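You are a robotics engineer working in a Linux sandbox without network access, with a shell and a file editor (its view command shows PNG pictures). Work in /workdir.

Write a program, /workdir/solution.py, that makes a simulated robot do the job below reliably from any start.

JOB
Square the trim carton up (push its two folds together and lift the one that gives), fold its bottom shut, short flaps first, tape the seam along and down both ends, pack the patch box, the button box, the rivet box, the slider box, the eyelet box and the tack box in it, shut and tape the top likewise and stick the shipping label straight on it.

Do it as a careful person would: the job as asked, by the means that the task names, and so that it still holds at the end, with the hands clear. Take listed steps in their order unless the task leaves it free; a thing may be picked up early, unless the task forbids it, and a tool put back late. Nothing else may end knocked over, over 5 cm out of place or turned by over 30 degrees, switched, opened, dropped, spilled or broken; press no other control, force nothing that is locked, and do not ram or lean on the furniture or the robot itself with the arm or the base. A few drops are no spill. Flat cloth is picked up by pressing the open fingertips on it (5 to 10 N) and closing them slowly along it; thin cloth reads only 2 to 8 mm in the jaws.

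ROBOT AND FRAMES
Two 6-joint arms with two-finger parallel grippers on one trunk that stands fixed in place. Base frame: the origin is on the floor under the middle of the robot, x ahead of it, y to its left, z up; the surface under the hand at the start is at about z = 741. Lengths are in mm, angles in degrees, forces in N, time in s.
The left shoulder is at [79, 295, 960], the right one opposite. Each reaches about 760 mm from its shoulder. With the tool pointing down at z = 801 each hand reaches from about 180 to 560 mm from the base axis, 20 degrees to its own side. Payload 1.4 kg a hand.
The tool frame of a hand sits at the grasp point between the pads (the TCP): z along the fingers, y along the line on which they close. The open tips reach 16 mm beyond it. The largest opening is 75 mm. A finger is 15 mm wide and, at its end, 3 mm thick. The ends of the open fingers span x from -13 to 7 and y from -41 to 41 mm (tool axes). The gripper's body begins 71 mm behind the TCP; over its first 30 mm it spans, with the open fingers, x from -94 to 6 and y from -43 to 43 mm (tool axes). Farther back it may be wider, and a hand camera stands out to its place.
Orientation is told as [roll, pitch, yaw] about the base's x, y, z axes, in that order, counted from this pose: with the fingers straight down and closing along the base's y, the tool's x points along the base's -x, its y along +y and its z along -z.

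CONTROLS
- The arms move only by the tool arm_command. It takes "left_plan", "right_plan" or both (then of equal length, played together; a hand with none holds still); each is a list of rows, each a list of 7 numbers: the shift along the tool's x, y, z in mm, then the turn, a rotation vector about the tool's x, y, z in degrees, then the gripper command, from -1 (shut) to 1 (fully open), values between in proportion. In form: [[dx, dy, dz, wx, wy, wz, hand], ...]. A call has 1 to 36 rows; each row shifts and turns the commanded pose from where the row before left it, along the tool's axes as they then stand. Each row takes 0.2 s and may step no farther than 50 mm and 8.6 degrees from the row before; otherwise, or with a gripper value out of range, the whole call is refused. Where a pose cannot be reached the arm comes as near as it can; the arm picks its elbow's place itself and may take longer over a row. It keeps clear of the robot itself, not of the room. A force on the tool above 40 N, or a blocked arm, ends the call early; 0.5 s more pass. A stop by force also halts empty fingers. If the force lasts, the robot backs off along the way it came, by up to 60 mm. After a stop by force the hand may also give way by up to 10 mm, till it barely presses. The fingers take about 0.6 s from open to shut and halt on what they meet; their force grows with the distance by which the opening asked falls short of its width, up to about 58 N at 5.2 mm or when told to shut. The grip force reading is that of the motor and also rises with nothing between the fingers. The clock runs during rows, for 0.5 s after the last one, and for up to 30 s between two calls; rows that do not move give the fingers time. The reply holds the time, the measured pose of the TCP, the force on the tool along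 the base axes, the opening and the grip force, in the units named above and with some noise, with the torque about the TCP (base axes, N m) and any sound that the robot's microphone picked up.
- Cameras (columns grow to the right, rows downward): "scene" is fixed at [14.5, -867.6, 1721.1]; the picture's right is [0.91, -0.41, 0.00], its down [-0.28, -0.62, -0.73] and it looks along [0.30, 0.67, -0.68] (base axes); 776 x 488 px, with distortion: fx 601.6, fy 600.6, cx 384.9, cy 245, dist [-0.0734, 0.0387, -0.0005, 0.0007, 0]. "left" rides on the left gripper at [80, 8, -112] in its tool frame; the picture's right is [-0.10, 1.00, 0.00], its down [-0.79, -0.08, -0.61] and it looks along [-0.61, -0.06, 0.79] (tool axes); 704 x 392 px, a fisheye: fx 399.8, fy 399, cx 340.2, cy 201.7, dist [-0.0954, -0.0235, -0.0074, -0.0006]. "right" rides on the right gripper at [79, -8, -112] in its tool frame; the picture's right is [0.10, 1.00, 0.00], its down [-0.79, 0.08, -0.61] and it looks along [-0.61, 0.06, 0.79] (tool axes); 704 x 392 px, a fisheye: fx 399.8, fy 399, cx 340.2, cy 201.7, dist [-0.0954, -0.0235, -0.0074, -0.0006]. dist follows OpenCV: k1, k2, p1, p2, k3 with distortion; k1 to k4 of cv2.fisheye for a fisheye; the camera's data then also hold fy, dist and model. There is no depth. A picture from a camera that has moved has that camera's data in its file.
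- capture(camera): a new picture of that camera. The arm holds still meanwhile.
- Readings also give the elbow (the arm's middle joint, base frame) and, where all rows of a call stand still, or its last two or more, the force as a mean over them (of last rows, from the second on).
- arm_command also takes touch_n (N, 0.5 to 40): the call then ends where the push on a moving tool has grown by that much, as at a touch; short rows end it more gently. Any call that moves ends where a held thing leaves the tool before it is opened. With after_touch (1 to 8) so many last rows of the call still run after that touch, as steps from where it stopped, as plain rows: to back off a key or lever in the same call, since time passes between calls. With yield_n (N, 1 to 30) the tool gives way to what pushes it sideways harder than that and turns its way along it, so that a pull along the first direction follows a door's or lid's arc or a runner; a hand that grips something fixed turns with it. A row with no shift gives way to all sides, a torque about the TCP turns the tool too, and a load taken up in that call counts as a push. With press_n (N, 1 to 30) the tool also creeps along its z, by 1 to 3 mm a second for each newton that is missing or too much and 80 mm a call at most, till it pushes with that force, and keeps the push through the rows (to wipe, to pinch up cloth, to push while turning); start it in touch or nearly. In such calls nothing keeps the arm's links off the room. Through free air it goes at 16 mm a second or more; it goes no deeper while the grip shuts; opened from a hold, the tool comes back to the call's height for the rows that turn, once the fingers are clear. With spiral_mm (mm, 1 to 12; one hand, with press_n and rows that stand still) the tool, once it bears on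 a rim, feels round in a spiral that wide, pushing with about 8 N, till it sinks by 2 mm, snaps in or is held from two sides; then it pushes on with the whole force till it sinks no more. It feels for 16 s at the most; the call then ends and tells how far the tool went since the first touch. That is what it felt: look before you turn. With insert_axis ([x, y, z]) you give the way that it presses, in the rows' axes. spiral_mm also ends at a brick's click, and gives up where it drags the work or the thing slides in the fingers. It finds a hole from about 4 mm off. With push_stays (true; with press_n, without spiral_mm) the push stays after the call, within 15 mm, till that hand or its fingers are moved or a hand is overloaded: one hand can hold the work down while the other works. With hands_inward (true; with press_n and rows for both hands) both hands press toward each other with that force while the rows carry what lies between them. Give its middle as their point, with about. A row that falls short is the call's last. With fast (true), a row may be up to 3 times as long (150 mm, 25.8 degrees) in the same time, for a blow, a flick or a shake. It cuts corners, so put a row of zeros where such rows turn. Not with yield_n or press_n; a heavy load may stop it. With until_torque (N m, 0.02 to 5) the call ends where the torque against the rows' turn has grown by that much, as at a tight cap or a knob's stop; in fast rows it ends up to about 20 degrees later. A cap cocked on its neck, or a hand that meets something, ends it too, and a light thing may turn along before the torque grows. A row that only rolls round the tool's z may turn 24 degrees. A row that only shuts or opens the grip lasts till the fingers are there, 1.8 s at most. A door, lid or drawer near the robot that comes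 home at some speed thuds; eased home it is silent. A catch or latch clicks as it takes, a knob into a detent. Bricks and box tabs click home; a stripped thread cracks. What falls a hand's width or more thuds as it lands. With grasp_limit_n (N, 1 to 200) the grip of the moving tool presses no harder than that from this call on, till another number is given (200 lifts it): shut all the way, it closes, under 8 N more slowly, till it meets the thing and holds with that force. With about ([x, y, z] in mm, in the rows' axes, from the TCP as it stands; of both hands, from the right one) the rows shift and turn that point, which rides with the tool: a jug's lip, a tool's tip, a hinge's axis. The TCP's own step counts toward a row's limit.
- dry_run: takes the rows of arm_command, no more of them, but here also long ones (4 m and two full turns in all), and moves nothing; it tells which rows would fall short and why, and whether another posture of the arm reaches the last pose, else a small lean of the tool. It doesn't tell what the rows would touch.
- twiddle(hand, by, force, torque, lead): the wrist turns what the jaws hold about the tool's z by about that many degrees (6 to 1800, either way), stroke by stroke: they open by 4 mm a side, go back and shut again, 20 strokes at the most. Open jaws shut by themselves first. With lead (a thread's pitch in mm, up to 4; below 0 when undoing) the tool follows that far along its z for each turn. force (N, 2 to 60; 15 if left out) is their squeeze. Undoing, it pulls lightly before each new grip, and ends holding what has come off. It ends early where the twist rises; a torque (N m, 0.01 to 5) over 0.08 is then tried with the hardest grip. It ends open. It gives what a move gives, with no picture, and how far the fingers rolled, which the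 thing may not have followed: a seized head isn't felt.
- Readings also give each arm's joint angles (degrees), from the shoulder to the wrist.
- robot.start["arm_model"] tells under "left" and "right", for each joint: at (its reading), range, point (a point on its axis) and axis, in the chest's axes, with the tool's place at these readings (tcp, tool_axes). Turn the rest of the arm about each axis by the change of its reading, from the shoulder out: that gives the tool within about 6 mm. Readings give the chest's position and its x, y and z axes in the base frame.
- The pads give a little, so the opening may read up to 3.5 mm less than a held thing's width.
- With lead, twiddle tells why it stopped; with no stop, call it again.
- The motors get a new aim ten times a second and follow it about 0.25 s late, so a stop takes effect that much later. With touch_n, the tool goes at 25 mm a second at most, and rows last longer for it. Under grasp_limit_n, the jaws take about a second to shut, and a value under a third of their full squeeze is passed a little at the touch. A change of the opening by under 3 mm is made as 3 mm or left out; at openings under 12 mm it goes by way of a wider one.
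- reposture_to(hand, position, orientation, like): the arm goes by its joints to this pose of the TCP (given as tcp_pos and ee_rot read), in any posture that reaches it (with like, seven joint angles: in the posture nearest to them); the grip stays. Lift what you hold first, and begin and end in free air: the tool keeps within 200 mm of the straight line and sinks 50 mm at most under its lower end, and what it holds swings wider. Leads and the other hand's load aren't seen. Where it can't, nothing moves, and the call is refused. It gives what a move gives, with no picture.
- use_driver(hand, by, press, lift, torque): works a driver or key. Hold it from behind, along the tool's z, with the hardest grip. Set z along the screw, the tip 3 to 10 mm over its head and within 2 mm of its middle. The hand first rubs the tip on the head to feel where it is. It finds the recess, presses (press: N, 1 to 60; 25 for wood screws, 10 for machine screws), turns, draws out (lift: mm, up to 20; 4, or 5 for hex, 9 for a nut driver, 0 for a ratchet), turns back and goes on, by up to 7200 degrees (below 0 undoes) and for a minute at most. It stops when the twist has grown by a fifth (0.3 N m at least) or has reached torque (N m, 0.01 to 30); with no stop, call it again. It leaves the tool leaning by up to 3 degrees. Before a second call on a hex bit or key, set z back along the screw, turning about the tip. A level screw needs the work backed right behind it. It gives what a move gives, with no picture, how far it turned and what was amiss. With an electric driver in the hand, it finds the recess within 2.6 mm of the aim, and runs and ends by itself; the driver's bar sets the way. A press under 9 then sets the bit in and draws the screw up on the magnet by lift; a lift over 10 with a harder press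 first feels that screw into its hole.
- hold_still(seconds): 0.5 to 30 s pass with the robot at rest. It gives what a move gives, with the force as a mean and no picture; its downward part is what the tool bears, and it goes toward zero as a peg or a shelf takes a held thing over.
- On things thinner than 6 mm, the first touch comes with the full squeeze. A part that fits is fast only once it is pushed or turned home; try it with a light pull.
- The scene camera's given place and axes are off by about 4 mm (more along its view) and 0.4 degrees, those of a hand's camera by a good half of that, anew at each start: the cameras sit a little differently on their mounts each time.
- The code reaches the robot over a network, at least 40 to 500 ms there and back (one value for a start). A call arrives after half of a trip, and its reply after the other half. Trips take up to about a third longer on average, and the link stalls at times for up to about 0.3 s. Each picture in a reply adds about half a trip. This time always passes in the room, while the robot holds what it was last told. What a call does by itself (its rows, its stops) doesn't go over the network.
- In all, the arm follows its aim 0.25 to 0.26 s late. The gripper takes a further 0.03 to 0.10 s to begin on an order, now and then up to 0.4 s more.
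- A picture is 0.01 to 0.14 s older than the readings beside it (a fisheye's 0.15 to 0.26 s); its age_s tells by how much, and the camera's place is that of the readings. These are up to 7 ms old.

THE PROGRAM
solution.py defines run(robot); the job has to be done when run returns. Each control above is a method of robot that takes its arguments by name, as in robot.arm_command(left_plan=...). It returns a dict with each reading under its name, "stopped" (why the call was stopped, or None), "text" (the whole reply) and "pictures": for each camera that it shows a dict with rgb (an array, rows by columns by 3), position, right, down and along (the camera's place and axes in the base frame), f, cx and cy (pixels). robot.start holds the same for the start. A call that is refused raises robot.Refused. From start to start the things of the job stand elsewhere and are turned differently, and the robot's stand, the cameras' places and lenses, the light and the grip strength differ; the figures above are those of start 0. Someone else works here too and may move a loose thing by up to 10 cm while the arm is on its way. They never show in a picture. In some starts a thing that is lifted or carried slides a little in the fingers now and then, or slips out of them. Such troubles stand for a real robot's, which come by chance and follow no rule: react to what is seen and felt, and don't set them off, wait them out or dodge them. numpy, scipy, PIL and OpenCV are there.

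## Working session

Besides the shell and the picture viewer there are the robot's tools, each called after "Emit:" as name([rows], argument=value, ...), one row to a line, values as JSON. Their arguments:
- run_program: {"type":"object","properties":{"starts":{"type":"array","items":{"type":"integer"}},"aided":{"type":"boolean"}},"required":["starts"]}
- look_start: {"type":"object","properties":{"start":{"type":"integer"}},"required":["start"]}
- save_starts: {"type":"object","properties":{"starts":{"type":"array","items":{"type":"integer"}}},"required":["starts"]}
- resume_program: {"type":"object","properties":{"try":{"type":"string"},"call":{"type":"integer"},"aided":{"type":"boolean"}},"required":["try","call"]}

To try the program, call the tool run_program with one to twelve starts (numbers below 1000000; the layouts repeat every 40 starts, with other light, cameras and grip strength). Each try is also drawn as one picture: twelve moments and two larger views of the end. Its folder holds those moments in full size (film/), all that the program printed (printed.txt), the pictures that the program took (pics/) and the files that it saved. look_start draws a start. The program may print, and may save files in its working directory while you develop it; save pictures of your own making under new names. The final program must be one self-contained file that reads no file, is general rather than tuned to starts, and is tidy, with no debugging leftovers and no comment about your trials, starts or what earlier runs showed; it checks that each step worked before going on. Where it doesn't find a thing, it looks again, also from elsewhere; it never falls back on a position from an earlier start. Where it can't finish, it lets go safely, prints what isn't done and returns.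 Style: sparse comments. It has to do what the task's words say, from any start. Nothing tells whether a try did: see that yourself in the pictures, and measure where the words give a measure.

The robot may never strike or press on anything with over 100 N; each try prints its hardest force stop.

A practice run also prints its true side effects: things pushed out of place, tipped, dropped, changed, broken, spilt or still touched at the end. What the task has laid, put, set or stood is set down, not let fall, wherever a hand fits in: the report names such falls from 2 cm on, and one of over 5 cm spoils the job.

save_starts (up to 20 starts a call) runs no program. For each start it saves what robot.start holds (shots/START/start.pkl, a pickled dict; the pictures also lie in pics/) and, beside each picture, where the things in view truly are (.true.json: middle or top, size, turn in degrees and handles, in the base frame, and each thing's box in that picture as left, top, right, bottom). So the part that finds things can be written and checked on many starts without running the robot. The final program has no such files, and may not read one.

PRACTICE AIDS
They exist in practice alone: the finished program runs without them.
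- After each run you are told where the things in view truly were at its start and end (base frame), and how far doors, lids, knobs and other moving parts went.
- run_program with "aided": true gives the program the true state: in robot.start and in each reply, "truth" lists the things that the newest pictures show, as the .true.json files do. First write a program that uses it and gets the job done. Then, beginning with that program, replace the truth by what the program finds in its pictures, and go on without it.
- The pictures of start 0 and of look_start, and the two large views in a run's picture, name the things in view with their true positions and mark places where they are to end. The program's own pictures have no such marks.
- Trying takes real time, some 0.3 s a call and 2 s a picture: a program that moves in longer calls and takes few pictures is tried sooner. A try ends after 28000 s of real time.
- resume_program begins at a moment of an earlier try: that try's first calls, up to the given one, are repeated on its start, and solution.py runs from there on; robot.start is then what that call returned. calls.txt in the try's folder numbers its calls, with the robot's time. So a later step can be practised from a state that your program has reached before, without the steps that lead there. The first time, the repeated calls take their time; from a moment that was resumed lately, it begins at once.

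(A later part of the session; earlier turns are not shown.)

```bash
cd /workdir && cat runs/021_start7/log.txt
```

```text
      C ('415,-3,830', 'e1', '3,100,1', 'e3', '100,-3,0', np.float64(0.8)) bw=91 lw=89 rw=89
r 58 380,-260,960 0,-15,0 e -2,1,2 0,-1,0 F -2,0,-1 w 0.0  
      C ('415,-3,830', 'e1', '3,100,1', 'e3', '100,-3,0', np.float64(0.8)) bw=91 lw=89 rw=89
l 62 416,185,894 -60,35,43 e 4,4,-2 1,0,1 F 2,2,-1 w 67.9  
r 62 404,-190,894 60,35,-47 e 1,0,3 -1,-1,0 F 1,0,0 w 67.1  
      C ('415,-3,830', 'e1', '3,100,1', 'e3', '100,-3,0', np.float64(0.8)) bw=91 lw=89 rw=89
l 63 414,155,851 -72,24,37 e 7,4,5 1,-2,0 F 0,0,2 w 67.9  
r 63 404,-160,851 72,24,-41 e 2,-2,5 0,-1,0 F 0,0,3 w 67.1  
      C ('415,-3,830', 'e1', '3,100,1', 'e3', '100,-3,0', np.float64(0.8)) bw=91 lw=89 rw=89
  settle 1 {'left': [0.7, 1.0, -0.9], 'right': [-1.6, 0.1, -0.7]}
l 66 407,127,846 -72,24,37 e 8,6,5 0,-2,1 F 1,4,3 w 67.9  
r 66 403,-134,846 72,24,-41 e 3,-5,5 0,-1,-1 F 0,-4,3 w 67.1  
      C ('418,2,830', 'e1', '4,100,1', 'e3', '100,-4,0', np.float64(0.8)) bw=91 lw=89 rw=89
l 67 406,107,846 -72,24,37 e 21,18,1 3,-2,5 F 1,4,1 w 67.9  
r 67 403,-114,846 72,24,-41 e 12,-13,4 -1,-2,-4 F -3,-4,4 w 67.1  
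      C ('443,9,855', 'e1', '16,98,14', 'e3', '99,-16,1', np.float64(16.7)) bw=67 lw=113 rw=113
l 69 406,107,896 -72,24,37 e 12,9,-1 1,-1,3 F 3,1,-4 w 67.9  
r 69 403,-114,896 72,24,-41 e 3,-6,-6 -1,0,-2 F 1,-2,-4 w 67.1  
      C ('454,2,903', 'e1', '32,90,30', 'e3', '94,-26,-23', np.float64(21.4)) bw=61 lw=119 rw=119
l 71 410,97,942 -53,41,48 e 2,4,-6 1,0,1 F -1,1,-3 w 67.9  
r 71 409,-123,942 53,41,-50 e -1,0,-6 -1,0,-1 F -1,0,-3 w 67.1  
      C ('448,-5,918', 'e1', '9,76,65', 'e3', '100,-9,-4', np.float64(24.2)) bw=57 lw=123 rw=123
l 72 413,88,939 -25,52,69 e 3,5,0 1,-1,1 F -4,1,0 w 67.9  
r 72 415,-132,939 25,52,-71 e -2,-1,0 -1,0,0 F -4,1,0 w 67.1  
      C ('457,-14,931', 'e1', '20,71,68', 'e3', '98,-14,-15', np.float64(21.9)) bw=62 lw=118 rw=118
l 74 415,79,933 13,54,100 e 2,4,1 1,-2,0 F -4,2,0 w 67.9  
r 74 418,-142,933 -13,54,-101 e -2,-1,3 0,-1,0 F -4,0,0 w 67.1  
      C ('488,-12,937', 'e1', '61,42,67', 'e3', '78,-20,-59', np.float64(1.4)) bw=92 rw=88
l 75 414,69,905 45,45,126 e 18,10,32 -4,-7,1 F -2,8,8 w 67.9  
r 75 419,-151,906 -45,45,-126 e 5,-9,12 1,-3,-1 F -2,-4,3 w 67.1  
      C ('504,-16,913', 'e1', '74,42,52', 'e3', '64,-19,-75', np.float64(17.8)) bw=113 lbf=4 lw=67 rtf=3 rw=67
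l 76 414,69,872 45,45,126 e 30,15,55 -7,-9,3 F -3,10,12 w 67.9  
r 76 419,-151,873 -45,45,-126 e -8,-10,27 2,0,0 F -8,-9,8 w 67.9  
      C ('503,-9,903', 'e1', '74,42,53', 'e3', '65,-20,-74', np.float64(29.9)) bw=127 fbf=-2 ftf=8 lbf=5 lw=53 rtf=5 rw=53
l 79 414,124,872 45,45,126 e 2,1,3 1,-1,0 F -2,-1,1 w 67.9  
r 79 419,-206,873 -45,45,-126 e 1,3,4 1,-1,0 F -3,2,1 w 67.1  
      C ('438,-38,849', 'e1', '15,24,96', 'e3', '84,-54,0', np.float64(22.3)) bw=117 lw=63 rw=63
l 81 411,164,913 0,55,90 e 2,0,-1 1,0,0 F 5,1,-2 w 67.9  
r 81 416,-246,913 0,55,-90 e -1,2,-2 0,1,0 F 0,-1,-2 w 67.1  
      C ('438,-38,849', 'e1', '15,24,96', 'e3', '84,-54,0', np.float64(22.3)) bw=117 lw=63 rw=63
      C ('438,-38,849', 'e1', '14,25,96', 'e3', '84,-54,2', np.float64(22.3)) bw=117 lw=63 rw=63
```

View /workdir/runs/021_start7/film.png

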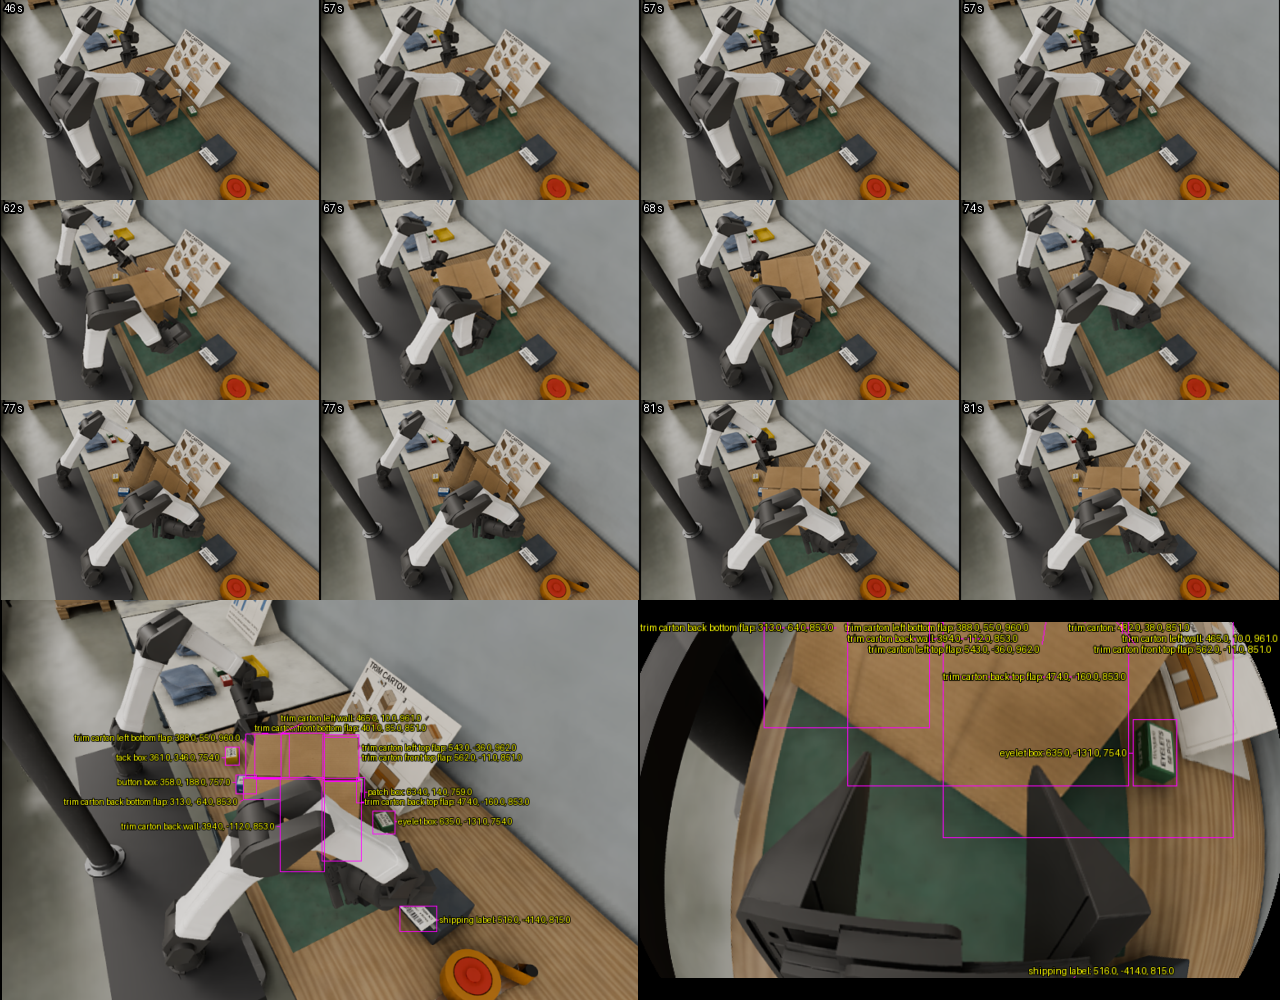

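```bash
cd /workdir && cat > k5.py <<'EOF'
from dev import *
cos = lambda a: math.cos(math.radians(a)); sin = lambda a: math.sin(math.radians(a))
def pinch(H,yaw,e,lean,flip,along):
    Y=rz(yaw); f=Y@V(-cos(e),0,sin(e)); h=Y@V(0,1,0)
    z=-f*cos(lean)+h*sin(lean)
    R=axes(z,h*flip)
    return H+f*62+h*along,R
def check(side,c0,yaw0,c1,yaw1,e0,lean,flip,along):
    H0=V(*c0,916)+rz(yaw0)@V(-50,0,0); H1=V(*c1,926)+rz(yaw1)@V(87,0,0); q=None; mg=99; Q=[]
    for f,z,e in [(0,890,e0),(0,916,e0),(0.15,980,45),(0.4,1005,70),(0.7,985,85),(0.85,960,90),(1,926,90)]:
        H=H0+(H1-H0)*f; H[2]=z
        p,R=pinch(H,yaw0+(yaw1-yaw0)*f,e,lean,flip,along)
        q,er=reach(side,p,R) if q is None else KIN[side].ik(p,R,q,15)
        if er>1: return '  x%d'%len(Q)
        Q.append(q); mg=min(mg,KIN[side].margin(q),q[2]-25)
    return '%4d'%mg
if __name__=='__main__':
  cases=[((415,0),0),((320,70),3),((466,100),0),((383,-120),-7),((509,-90),-33),((318,-60),12),((460,-60),-10)]
  for y1 in (0,30):
   for side,sg in (('right',1),):
    for flip in (1,-1):
      for lean in (15,30,45):
        for e0 in (25,40):
            print(y1,side,'flip',flip,'lean',lean,'e0',e0,*[check(side,c0,y0,(390,-70),y1,e0,lean*sg,flip,-40*sg) for c0,y0 in cases])
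EOF
time python3 k5.py
```

```text
0 right flip 1 lean 15 e0 25   x2   x0   x2   x0   x0   x0   x2
0 right flip 1 lean 15 e0 40   x0   x0   x0   x0   x0    2   x0
0 right flip 1 lean 30 e0 25    4   x0   x2   x0   x0   x0    3
0 right flip 1 lean 30 e0 40    3   x0   x0    3   x0    3    2
0 right flip 1 lean 45 e0 25    6   x2    1   x0   x2   x0    6
0 right flip 1 lean 45 e0 40    7   x0    1    0   x0    3    7
0 right flip -1 lean 15 e0 25   x4   x4   x4   x5   x4   x5   x4
0 right flip -1 lean 15 e0 40   x4   x4   x4   x5   x4   x5   x4
0 right flip -1 lean 30 e0 25    2    5    0   x0    4   x0    2
0 right flip -1 lean 30 e0 40    2    5    0    4    4    4    2
0 right flip -1 lean 45 e0 25    8   14   15   x0   18   x0    9
0 right flip -1 lean 45 e0 40   15   18   15    5   18    4   15
30 right flip 1 lean 15 e0 25   x4   x0   x2   x0   x0   x0   x4
30 right flip 1 lean 15 e0 40   x0   x0   x0   x0   x0   x4   x0
30 right flip 1 lean 30 e0 25   x4   x0   x4   x0   x0   x0   x4
30 right flip 1 lean 30 e0 40   x4   x0   x0   x4   x0   x4   x4
30 right flip 1 lean 45 e0 25   x4   x5   x4   x0   x2   x0   x4
30 right flip 1 lean 45 e0 40   x4   x0   x4   x4   x0   x4   x4
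30 right flip -1 lean 15 e0 25   x4   x4   x4   x4   x4   x4   x4
30 right flip -1 lean 15 e0 40   x4   x4   x4   x4   x4   x4   x4
30 right flip -1 lean 30 e0 25   x4   x4   x4   x0   x4   x0   x4
30 right flip -1 lean 30 e0 40   x4   x4   x4   x4   x4   x4   x4
30 right flip -1 lean 45 e0 25   x4   x4   x4   x0   x4   x0   x4
30 right flip -1 lean 45 e0 40   x4   x4   x4   x4   x4   x4   x4
real	0m2.758s
user	0m2.664s
sys	0m0.077s
```

```bash
cd /workdir && cat > k6.py <<'EOF'
from k1 import *
def check2(P):
    best=-999
    p,R=P[0]; b=math.degrees(math.atan2(p[1]+300,p[0]-60))
    for q0 in ([b-30,30,110,20,40,60],[b-30,30,100,70,30,60],[b,20,130,-40,90,0],[b-30,20,120,-30,40,0]):
        q,e=KIN['right'].ik(p,R,q0,25); mg=99
        if e>1: continue
        for i,(p2,R2) in enumerate(P):
            q,e=KIN['right'].ik(p2,R2,q,15)
            if e>1: mg=-10+i; break
            mg=min(mg,KIN['right'].margin(q),q[2]-25)
        return mg
    return -10
for s,psis,As in ((1,(170,180,190),(0,15,30)),(-1,(130,140,150,160,170),(0,15,25))):
  for a in As:
    for c in [(330,-60),(370,-60),(410,-60),(330,-130),(370,-130),(410,-130),(370,0)]:
        print('s',s,'a',a,c,' | '.join('%d: %3d %3d'%(psi,*[check2(path(c,psi,z0,a,s,-5,42,12)) for z0 in (930,849)]) for psi in psis))
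EOF
time python3 k6.py
```

```text
s 1 a 0 (330, -60) 170: -10 -10 | 180: -10 -10 | 190: -10 -10
s 1 a 0 (370, -60) 170: -10 -10 | 180: -10 -10 | 190: -10 -10
s 1 a 0 (410, -60) 170: -10 -10 | 180: -10 -10 | 190: -10 -10
s 1 a 0 (330, -130) 170: -10 -10 | 180: -10 -10 | 190: -10 -10
s 1 a 0 (370, -130) 170: -10 -10 | 180: -10 -10 | 190: -10 -10
s 1 a 0 (410, -130) 170: -10 -10 | 180: -10 -10 | 190: -10 -10
s 1 a 0 (370, 0) 170: -10 -10 | 180: -10 -10 | 190: -10 -10
s 1 a 15 (330, -60) 170: -10 -10 | 180: -10 -10 | 190:  -9  -5
s 1 a 15 (370, -60) 170: -10 -10 | 180: -10 -10 | 190: -10  -9
s 1 a 15 (410, -60) 170: -10 -10 | 180: -10 -10 | 190: -10 -10
s 1 a 15 (330, -130) 170:  -8  -8 | 180:  -9  -5 | 190: -10 -10
s 1 a 15 (370, -130) 170:  -8  -8 | 180: -10  -4 | 190: -10 -10
s 1 a 15 (410, -130) 170:  -8  -8 | 180: -10 -10 | 190: -10 -10
s 1 a 15 (370, 0) 170: -10 -10 | 180: -10 -10 | 190: -10 -10
s 1 a 30 (330, -60) 170: -10 -10 | 180:  -9  -7 | 190: -10  -9
s 1 a 30 (370, -60) 170: -10 -10 | 180: -10  -6 | 190: -10 -10
s 1 a 30 (410, -60) 170: -10 -10 | 180: -10 -10 | 190: -10 -10
s 1 a 30 (330, -130) 170:  -6  -6 | 180: -10  -5 | 190: -10 -10
s 1 a 30 (370, -130) 170:  -9  -6 | 180: -10  -9 | 190: -10 -10
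s 1 a 30 (410, -130) 170: -10  -6 | 180: -10 -10 | 190: -10 -10
s 1 a 30 (370, 0) 170: -10 -10 | 180: -10 -10 | 190: -10 -10
s -1 a 0 (330, -60) 130:  32  20 | 140:  29  14 | 150:  24   9 | 160:  15   4 | 170:   8  -4
s -1 a 0 (370, -60) 130:  37  19 | 140:  30  14 | 150:  24  10 | 160:  14   3 | 170:   8  -4
s -1 a 0 (410, -60) 130:  39  20 | 140:  33  14 | 150:  24  10 | 160:  14   3 | 170:   9  -4
s -1 a 0 (330, -130) 130:  24  10 | 140:  20   4 | 150:  13   0 | 160:   7  -4 | 170:   5  -4
s -1 a 0 (370, -130) 130:  26  12 | 140:  21   6 | 150:  12   0 | 160:   7  -4 | 170:   1  -5
s -1 a 0 (410, -130) 130:  29  13 | 140:  21   9 | 150:  12   0 | 160:   7  -4 | 170:   5  -4
s -1 a 0 (370, 0) 130:  39  27 | 140:  39  20 | 150:  34  14 | 160:  24  10 | 170:  15   4
s -1 a 15 (330, -60) 130:  24  24 | 140:  29  29 | 150:  33  22 | 160:  26  16 | 170:  20   5
s -1 a 15 (370, -60) 130:  30  30 | 140:  36  31 | 150:  32  24 | 160:  26  14 | 170:  13   4
s -1 a 15 (410, -60) 130:  35  35 | 140:  40  34 | 150:  32  26 | 160:  19  13 | 170:  -9   3
s -1 a 15 (330, -130) 130:  23  23 | 140:  27  18 | 150:  23  14 | 160:  18   6 | 170:  15   1
s -1 a 15 (370, -130) 130:  30  26 | 140:  30  20 | 150:  24  12 | 160:  19   3 | 170:  -9  -4
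s -1 a 15 (410, -130) 130:  37  29 | 140:  31  23 | 150:  24  12 | 160:   5   2 | 170: -10  -4
s -1 a 15 (370, 0) 130:  30  30 | 140:  36  36 | 150:  40  35 | 160:  32  26 | 170:  14  14
s -1 a 25 (330, -60) 130:  23  23 | 140:  27  27 | 150:  31  31 | 160:  31  27 | 170:   0  16
s -1 a 25 (370, -60) 130:  27  27 | 140:  32  32 | 150:  35  35 | 160:   8  24 | 170:  -9  13
s -1 a 25 (410, -60) 130:  31  31 | 140:  37  37 | 150:  14  36 | 160:  -9  22 | 170: -10  -9
s -1 a 25 (330, -130) 130:  22  22 | 140:  25  25 | 150:  28  24 | 160:  14  17 | 170:  -9  11
s -1 a 25 (370, -130) 130:  27  27 | 140:  31  30 | 150:  27  23 | 160:  -9  13 | 170: -10   7
s -1 a 25 (410, -130) 130:  33  33 | 140:  32  33 | 150:   1  21 | 160:  -9  11 | 170: -10 -10
s -1 a 25 (370, 0) 130:  27  27 | 140:  32  32 | 150:  34  38 | 160:   8  36 | 170:  -9  20
real	0m3.317s
user	0m3.449s
sys	0m0.031s
```

```bash
cd /workdir; ls; cat base.py; cat bot0.py
```

```text
base.py
bot0.py
crop.py
dev.py
explore.py
k1.py
k2.py
k3.py
k4.py
k5.py
k6.py
mont.py
pics
runs
shots
solution.py
start0
t1.py
t2.py
t3.py
tmp
import math
import numpy as np
import cv2
from scipy.spatial.transform import Rotation as Rot

R_DOWN = np.diag([-1.0, 1.0, -1.0])
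EZ = np.array([0.0, 0.0, 1.0])
SIDES = ("left", "right")


def V(*a):
    return np.array(a, float)


def unit(v):
    v = np.asarray(v, float)
    return v / np.linalg.norm(v)


def turn(axis, deg):
    return Rot.from_rotvec(unit(axis) * math.radians(deg)).as_matrix()


def rz(deg):
    return turn(EZ, deg)


def rpy(r, p, y):
    return Rot.from_euler("xyz", [r, p, y], degrees=True).as_matrix() @ R_DOWN


def to_rpy(R):
    return Rot.from_matrix(R @ R_DOWN.T).as_euler("xyz", degrees=True)


def rotvec(R):
    return np.degrees(Rot.from_matrix(R).as_rotvec())


def from_rotvec(w):
    return Rot.from_rotvec(np.radians(w)).as_matrix()


def axes(z, x):
    """Tool orientation with fingers along z and the camera side toward x."""
    z = unit(z)
    x = unit(np.asarray(x, float) - z * np.dot(x, z))
    return np.column_stack([x, np.cross(z, x), z])


def wrap(a, period=360.0):
    return (a + period / 2) % period - period / 2


class Kin:
    """Forward and inverse kinematics of one arm, base frame."""
    J = [0, 1, 3, 4, 5, 6]

    def __init__(self, model, chest):
        self.at = np.array(model["at"])[self.J]
        self.lim = np.array(model["range"])[self.J]
        self.pt = np.array(model["point"])[self.J] + chest
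        self.ax = np.array([unit(model["axis"][j]) for j in self.J])
        self.tcp = np.array(model["tcp"]) + chest
        self.R0 = Rot.from_matrix(np.array(model["tool_axes"]).T).as_matrix()
        self.K = [np.array([[0, -a[2], a[1]], [a[2], 0, -a[0]], [-a[1], a[0], 0]]) for a in self.ax]

    def chain(self, q):
        R, t = np.eye(3), np.zeros(3)
        pts, axs = [], []
        for i in range(6):
            pts.append(R @ self.pt[i] + t)
            axs.append(R @ self.ax[i])
            a = math.radians(q[i] - self.at[i])
            Ri = np.eye(3) + math.sin(a) * self.K[i] + (1 - math.cos(a)) * self.K[i] @ self.K[i]
            t = t + R @ (self.pt[i] - Ri @ self.pt[i])
            R = R @ Ri
        return R @ self.tcp + t, R @ self.R0, np.array(pts), np.array(axs)

    def jac(self, q):
        p, R, pts, axs = self.chain(q)
        return p, R, np.vstack([np.cross(axs, p - pts).T, axs.T])

    def ik(self, p, R, q, n=40):
        q = np.array(q, float)
        W = V(1, 1, 1, 200, 200, 200)
        for _ in range(n):
            pc, Rc, J = self.jac(q)
            e = np.r_[p - pc, Rot.from_matrix(R @ Rc.T).as_rotvec()] * W
            if np.abs(e).max() < 0.05:
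                break
            J = J * W[:, None]
            dq = np.degrees(np.linalg.solve(J.T @ J + 50 * np.eye(6), J.T @ e))
            q = np.clip(q + dq * min(1, 25 / np.abs(dq).max()), self.lim[:, 0], self.lim[:, 1])
        return q, float(np.linalg.norm(e))

    def margin(self, q):
        return float(np.minimum(q - self.lim[:, 0], self.lim[:, 1] - q).min())


class Cam:
    """One picture with its camera model; R's columns are right, down, along."""

    def __init__(self, pic):
        self.rgb = np.asarray(pic["rgb"])
        self.p = np.array(pic["position"], float)
        self.R = Rot.from_matrix(np.column_stack([pic["right"], pic["down"], pic["along"]])).as_matrix()
        self.f = V(pic["f"], pic.get("fy", pic["f"]))
        self.c = V(pic["cx"], pic["cy"])
        self.k = np.array(pic["dist"], float)
        self.fish = pic["model"] == "fisheye"
        self.h, self.w = self.rgb.shape[:2]

    def local(self, X):
        k = self.k
        if self.fish:
            r = np.hypot(X[..., 0], X[..., 1]) + 1e-9
            t = np.arctan2(r, X[..., 2])
            t2 = np.minimum(t, 1.25) ** 2
            d = t * (1 + t2 * (k[0] + t2 * (k[1] + t2 * (k[2] + t2 * k[3]))))
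            return X[..., :2] * (d / r)[..., None] * self.f + self.c
        z = np.maximum(X[..., 2], 1.0)
        x, y = X[..., 0] / z, X[..., 1] / z
        r2 = np.minimum(x * x + y * y, 1.5)
        s = 1 + r2 * (k[0] + r2 * (k[1] + r2 * k[4]))
        u = x * s + 2 * k[2] * x * y + k[3] * (r2 + 2 * x * x)
        v = y * s + k[2] * (r2 + 2 * y * y) + 2 * k[3] * x * y
        return np.stack([u, v], -1) * self.f + self.c

    def project(self, P):
        return self.local((np.asarray(P, float) - self.p) @ self.R)

    def rays(self, uv):
        uv = np.asarray(uv, float)
        K = np.array([[self.f[0], 0, self.c[0]], [0, self.f[1], self.c[1]], [0, 0, 1]])
        fn = cv2.fisheye.undistortPoints if self.fish else cv2.undistortPoints
        xy = fn(uv.reshape(-1, 1, 2), K, self.k).reshape(uv.shape)
        d = np.concatenate([xy, np.ones(xy.shape[:-1] + (1,))], -1) @ self.R.T
        return d / np.linalg.norm(d, axis=-1, keepdims=True)

    def hit(self, uv, z):
        d = self.rays(uv)
        return self.p + d * ((z - self.p[2]) / d[..., 2])[..., None]

    def sample(self, P, img=None):
        uv = self.project(P).astype(np.float32)
        return cv2.remap(self.rgb if img is None else img, uv[..., 0], uv[..., 1], cv2.INTER_LINEAR)


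class Bot:
    def __init__(self, robot):
        self.r = robot
        self.last = robot.start
        self.kin = {s: Kin(robot.start["arm_model"][s], np.array(robot.start["chest position"])) if "arm_model" in robot.start else Kin(MODEL[s], V(0,0,960)) for s in SIDES}
        self.cmd = {s: self.pose(s) for s in SIDES}
        self.grip = {s: min(1, self.last[s + "_grip_width"] / 37.5 - 1) for s in SIDES}
        self.truth = {t["name"]: t for t in robot.start.get("truth", [])}

    def pose(self, s):
        return np.array(self.last[s + "_tcp_pos"], float), rpy(*self.last[s + "_ee_rot"])

    def q(self, s):
        return np.array(self.last[s + "_joint angles"])[Kin.J]

    def rows(self, s, path):
        p, R = self.cmd[s]
        out = []
        for p2, R2, g in path:
            out.append([float(x) for x in np.r_[R.T @ (p2 - p), rotvec(R.T @ R2), np.clip(g,-1,1)]])
            p, R = p2, R2
        self.cmd[s] = (p, R)
        self.grip[s] = g
        return out

    def line(self, a, b, g, n):
        w = rotvec(a[1].T @ b[1])
        return [(a[0] + (b[0] - a[0]) * k / n, a[1] @ from_rotvec(w * k / n), g) for k in range(1, n + 1)]

    def ok(self, s, path):
        q = self.q(s)
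        for p, R, g in path:
            q, e = self.kin[s].ik(p, R, q)
            if e > 1:
                print("UNREACHABLE", s, p.round(), to_rpy(R).round(), q.round(), round(e))
                return False
        return True

    def play(self, paths, **kw):
        if not all(self.ok(s, paths[s]) for s in paths):
            raise RuntimeError("unreachable")
        n = max(len(p) for p in paths.values())
        for i in range(0, n, 36):
            self.last = self.r.arm_command(**{s + "_plan": self.rows(s, paths[s][i:i + 36]) for s in paths}, **kw)
            self.truth.update({t["name"]: t for t in self.last.get("truth", [])})
            if self.last["stopped"]:
                break
        for s in paths:
            p, R = self.pose(s)
            if not self.quiet or self.last["stopped"]: print(s[0], "%.0f" % self.last["time_s"], I(self.cmd[s][0]), I(to_rpy(self.cmd[s][1])), "e", I(p - self.cmd[s][0]), I(rotvec(R @ self.cmd[s][1].T)), "F", I(self.last[s + "_force"]), "w", self.last[s + "_grip_width"], (self.last["stopped"] or "")[:70], self.last.get("sound", ""))
            if self.last["stopped"]:
                self.cmd[s] = (p, R)
        if self.truth and not self.quiet: self.tell()
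        return self.last

    def settle(self, tol=1.0, tries=3, **tg):
        q, self.quiet = self.quiet, True
        for k in range(tries):
            new = {}
            for s, t in tg.items():
                p, R = self.pose(s)
                if np.linalg.norm(t[0] - p) > tol or np.linalg.norm(rotvec(t[1] @ R.T)) > 1:
                    new[s] = (self.cmd[s][0] + t[0] - p, t[1] @ R.T @ self.cmd[s][1])
            if not new:
                break
            self.go(**new)
        self.quiet = q
        if not q: print("  settle", k, {s: (self.pose(s)[0] - t[0]).round(1).tolist() for s, t in tg.items()})

    quiet = False

    def hold(self, t):
        self.last = self.r.hold_still(seconds=t)
        self.truth.update({t["name"]: t for t in self.last.get("truth", [])})
        self.tell()

    def go(self, left=None, right=None, step=35, n=1, **kw):
        tg = {s: t for s, t in (("left", left), ("right", right)) if t is not None}
        for s, t in tg.items():
            n = max(n, math.ceil(np.linalg.norm(t[0] - self.cmd[s][0]) / step), math.ceil(np.linalg.norm(rotvec(t[1].T @ self.cmd[s][1])) / 8))
        return self.play({s: self.line(self.cmd[s], t, t[2] if len(t) > 2 else self.grip[s], n) for s, t in tg.items()}, **kw)

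    def solve(self, s, p, R, near=None):
        k = self.kin[s]
        near = self.q(s) if near is None else near
        sg = 1 if s == "right" else -1
        b = math.degrees(math.atan2(p[1] + 300 * sg, p[0] - 60)) * sg
        best = None
        for q0 in (near, [b,30,90,50,90,0], [b,20,130,-40,90,0], [b-30,30,110,20,40,60], [b+30,30,110,20,140,-60], [b-30,30,110,20,40,-60], [b+30,30,110,20,140,60]):
            q, e = k.ik(p, R, q0)
            if e < 0.5:
                return q
        return None

    def move(self, left=None, right=None, speed=1.0, **kw):
        tg = {s: t for s, t in (("left", left), ("right", right)) if t is not None}
        ends, n = {}, 1
        for s, t in tg.items():
            q0 = self.kin[s].ik(*self.cmd[s], self.q(s))[0]
            q1 = self.solve(s, t[0], t[1], q0)
            if q1 is None:
                print("NO IK", s, I(t[0]), I(to_rpy(t[1]))); raise RuntimeError("no ik")
            ends[s] = q0, q1
            P = [self.kin[s].chain(q0 + (q1 - q0) * f)[:2] for f in np.linspace(0, 1, 21)]
            n = max(n, math.ceil(20 * max(max(np.linalg.norm(a[0] - b[0]) / 45, np.linalg.norm(rotvec(a[1].T @ b[1])) / 8) for a, b in zip(P, P[1:])) / speed))
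        return self.play({s: [(*self.kin[s].chain(q0 + (q1 - q0) * k / n)[:2], tg[s][2] if len(tg[s]) > 2 else self.grip[s]) for k in range(1, n + 1)] for s, (q0, q1) in ends.items()}, **kw)

    def snap(self, c):
        r = self.r.capture(camera=c); self.last = {**self.last, **r}
        self.truth.update({t["name"]: t for t in r.get("truth", [])})
        return Cam(r["pictures"][c])

    def tell(self):
        t = self.truth
        cur = {x["name"] for x in self.last.get("truth", [])}
        print("   ", t.get("trim carton", {}).get("centre"), t.get("trim carton", {}).get("yaw"), t.get("trim carton", {}).get("tilt"), " ".join("%s=%.0f" % ("".join(w[0] for w in n.split()[2:]), v["now"]) for n, v in sorted(t.items()) if "now" in v and n in cur and abs(v["now"]) > 1.5))


np.set_printoptions(suppress=True, linewidth=200)
MODEL = {'left': {'at': [14.68, 11.43, 0.0, 97.04, 71.39, 90.0, 14.83], 'range': [[-148.0, 173.0], [-88.0, 118.0], [0.0, 0.0], [2.0, 175.0], [-88.0, 88.0], [2.0, 178.0], [-118.0, 118.0]], 'point': [[60.0, 300.0, -40.9], [79.3, 294.9, 0.0], [79.3, 294.9, 0.0], [130.0, 281.6, 258.8], [373.1, 217.9, 238.0], [411.5, 207.9, 164.1], [373.4, 217.9, 128.7]], 'axis': [[0.0, 0.0, -1.0], [0.2535, 0.9673, 0.0], [0.0, 0.0, 0.0], [0.2535, 0.9673, 0.0], [0.2535, 0.9673, 0.0], [0.9673, -0.2535, 0.0024], [-0.0023, 0.0007, 1.0]], 'slides': [False, False, False, False, False, False, False], 'tcp': [329.7, 217.7, -2.4], 'tool_axes': [[-1.0, -0.0025, -0.0023], [-0.0025, 1.0, -0.0007], [0.0023, -0.0007, -1.0]]}, 'right': {'at': [44.82, 18.21, 0.0, 88.3, 73.09, 90.15, 44.75], 'range': [[-148.0, 173.0], [-88.0, 118.0], [0.0, 0.0], [2.0, 175.0], [-88.0, 88.0], [2.0, 178.0], [-118.0, 118.0]], 'point': [[60.0, -300.0, -40.9], [74.2, -285.9, 0.0], [74.2, -285.9, 0.0], [132.7,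 -227.7, 250.8], [311.4, -50.2, 238.7], [339.8, -22.0, 165.0], [312.0, -49.7, 129.4]], 'axis': [[0.0, 0.0, 1.0], [-0.7049, 0.7093, 0.0], [0.0, 0.0, 0.0], [-0.7049, 0.7093, 0.0], [-0.7049, 0.7093, 0.0], [-0.7093, -0.7049, -0.0071], [0.0069, 0.0031, -1.0]], 'slides': [False, False, False, False, False, False, False], 'tcp': [268.9, -49.3, -1.9], 'tool_axes': [[-1.0, -0.0012, -0.0069], [-0.0012, 1.0, 0.0031], [0.0069, 0.0031, -1.0]]}}
_LOG = open("log.txt", "w")
_print = print
def print(*a):
    _print(*a, file=_LOG, flush=True)

def I(v):
    return ",".join("%d" % round(x) for x in v)
tip = lambda p, R, g=-1: (p - R[:, 2] * 16, R, g)

def true_pose(b):
    cur = {x["name"]: x for x in b.last.get("truth", [])} or b.truth
    L = {"": (0,-86.5), "front": (0,-86.5), "back": (0,86.5), "left": (121.5,0), "right": (-121.5,0)}
    A, B = [], []
    for n, t in cur.items():
        k = n.split()
        if n == "trim carton": A.append((0,-86.5,0)); B.append(t["centre"])
        elif n.startswith("trim carton") and k[-1] == "wall": A.append((*L[k[2]],0)); B.append(t["centre"])
        elif n.startswith("trim carton") and k[-1] == "flap":
            A.append((*L[k[2]], (50.5 if k[2] in ("front","back") else 47) * (1 if k[3] == "top" else -1))); B.append(t["pivot"])
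    A, B = np.array(A, float), np.array(B, float)
    if len(A) < 3: return None
    r, e = Rot.align_vectors(B - B.mean(0), A - A.mean(0))
    R = r.as_matrix()
    return B.mean(0) - R @ A.mean(0), R, e / len(A) ** .5

def tell2(b):
    t = true_pose(b)
    cur = {x["name"]: x for x in b.last.get("truth", [])} or b.truth
    print("      C", t and (I(t[0]), "e1", I(t[1][:,0]*100), "e3", I(t[1][:,2]*100), round(t[2],1)), " ".join("%s=%.0f" % ("".join(w[0] for w in n.split()[2:]), v["now"]) for n, v in sorted(cur.items()) if "now" in v and abs(v["now"]) > 1.5))
Bot.tell = tell2

def gunR(m, phi):
    f = math.radians(phi)
    gx = -EZ*math.cos(f) - m*math.sin(f); gy = -m*math.cos(f) + EZ*math.sin(f)
    return np.column_stack([gx, gy, np.cross(gx, gy)])
cos = lambda a: math.cos(math.radians(a))
sin = lambda a: math.sin(math.radians(a))
EY = V(0,1,0); EX = V(1,0,0)

def clamp(side, c, yaw, a, gap, b=35, off=V(0,0,0)):
    sg = 1 if side == "left" else -1
    Y = rz(yaw)
    n = Y @ V(0,-sg,0); t = Y @ turn(EY, a) @ EX
    R = axes(n * cos(b) + t * sin(b), -t)
    return c + off - n * (123 + gap) - R @ V(3, 0, 16), R, 0.8
```

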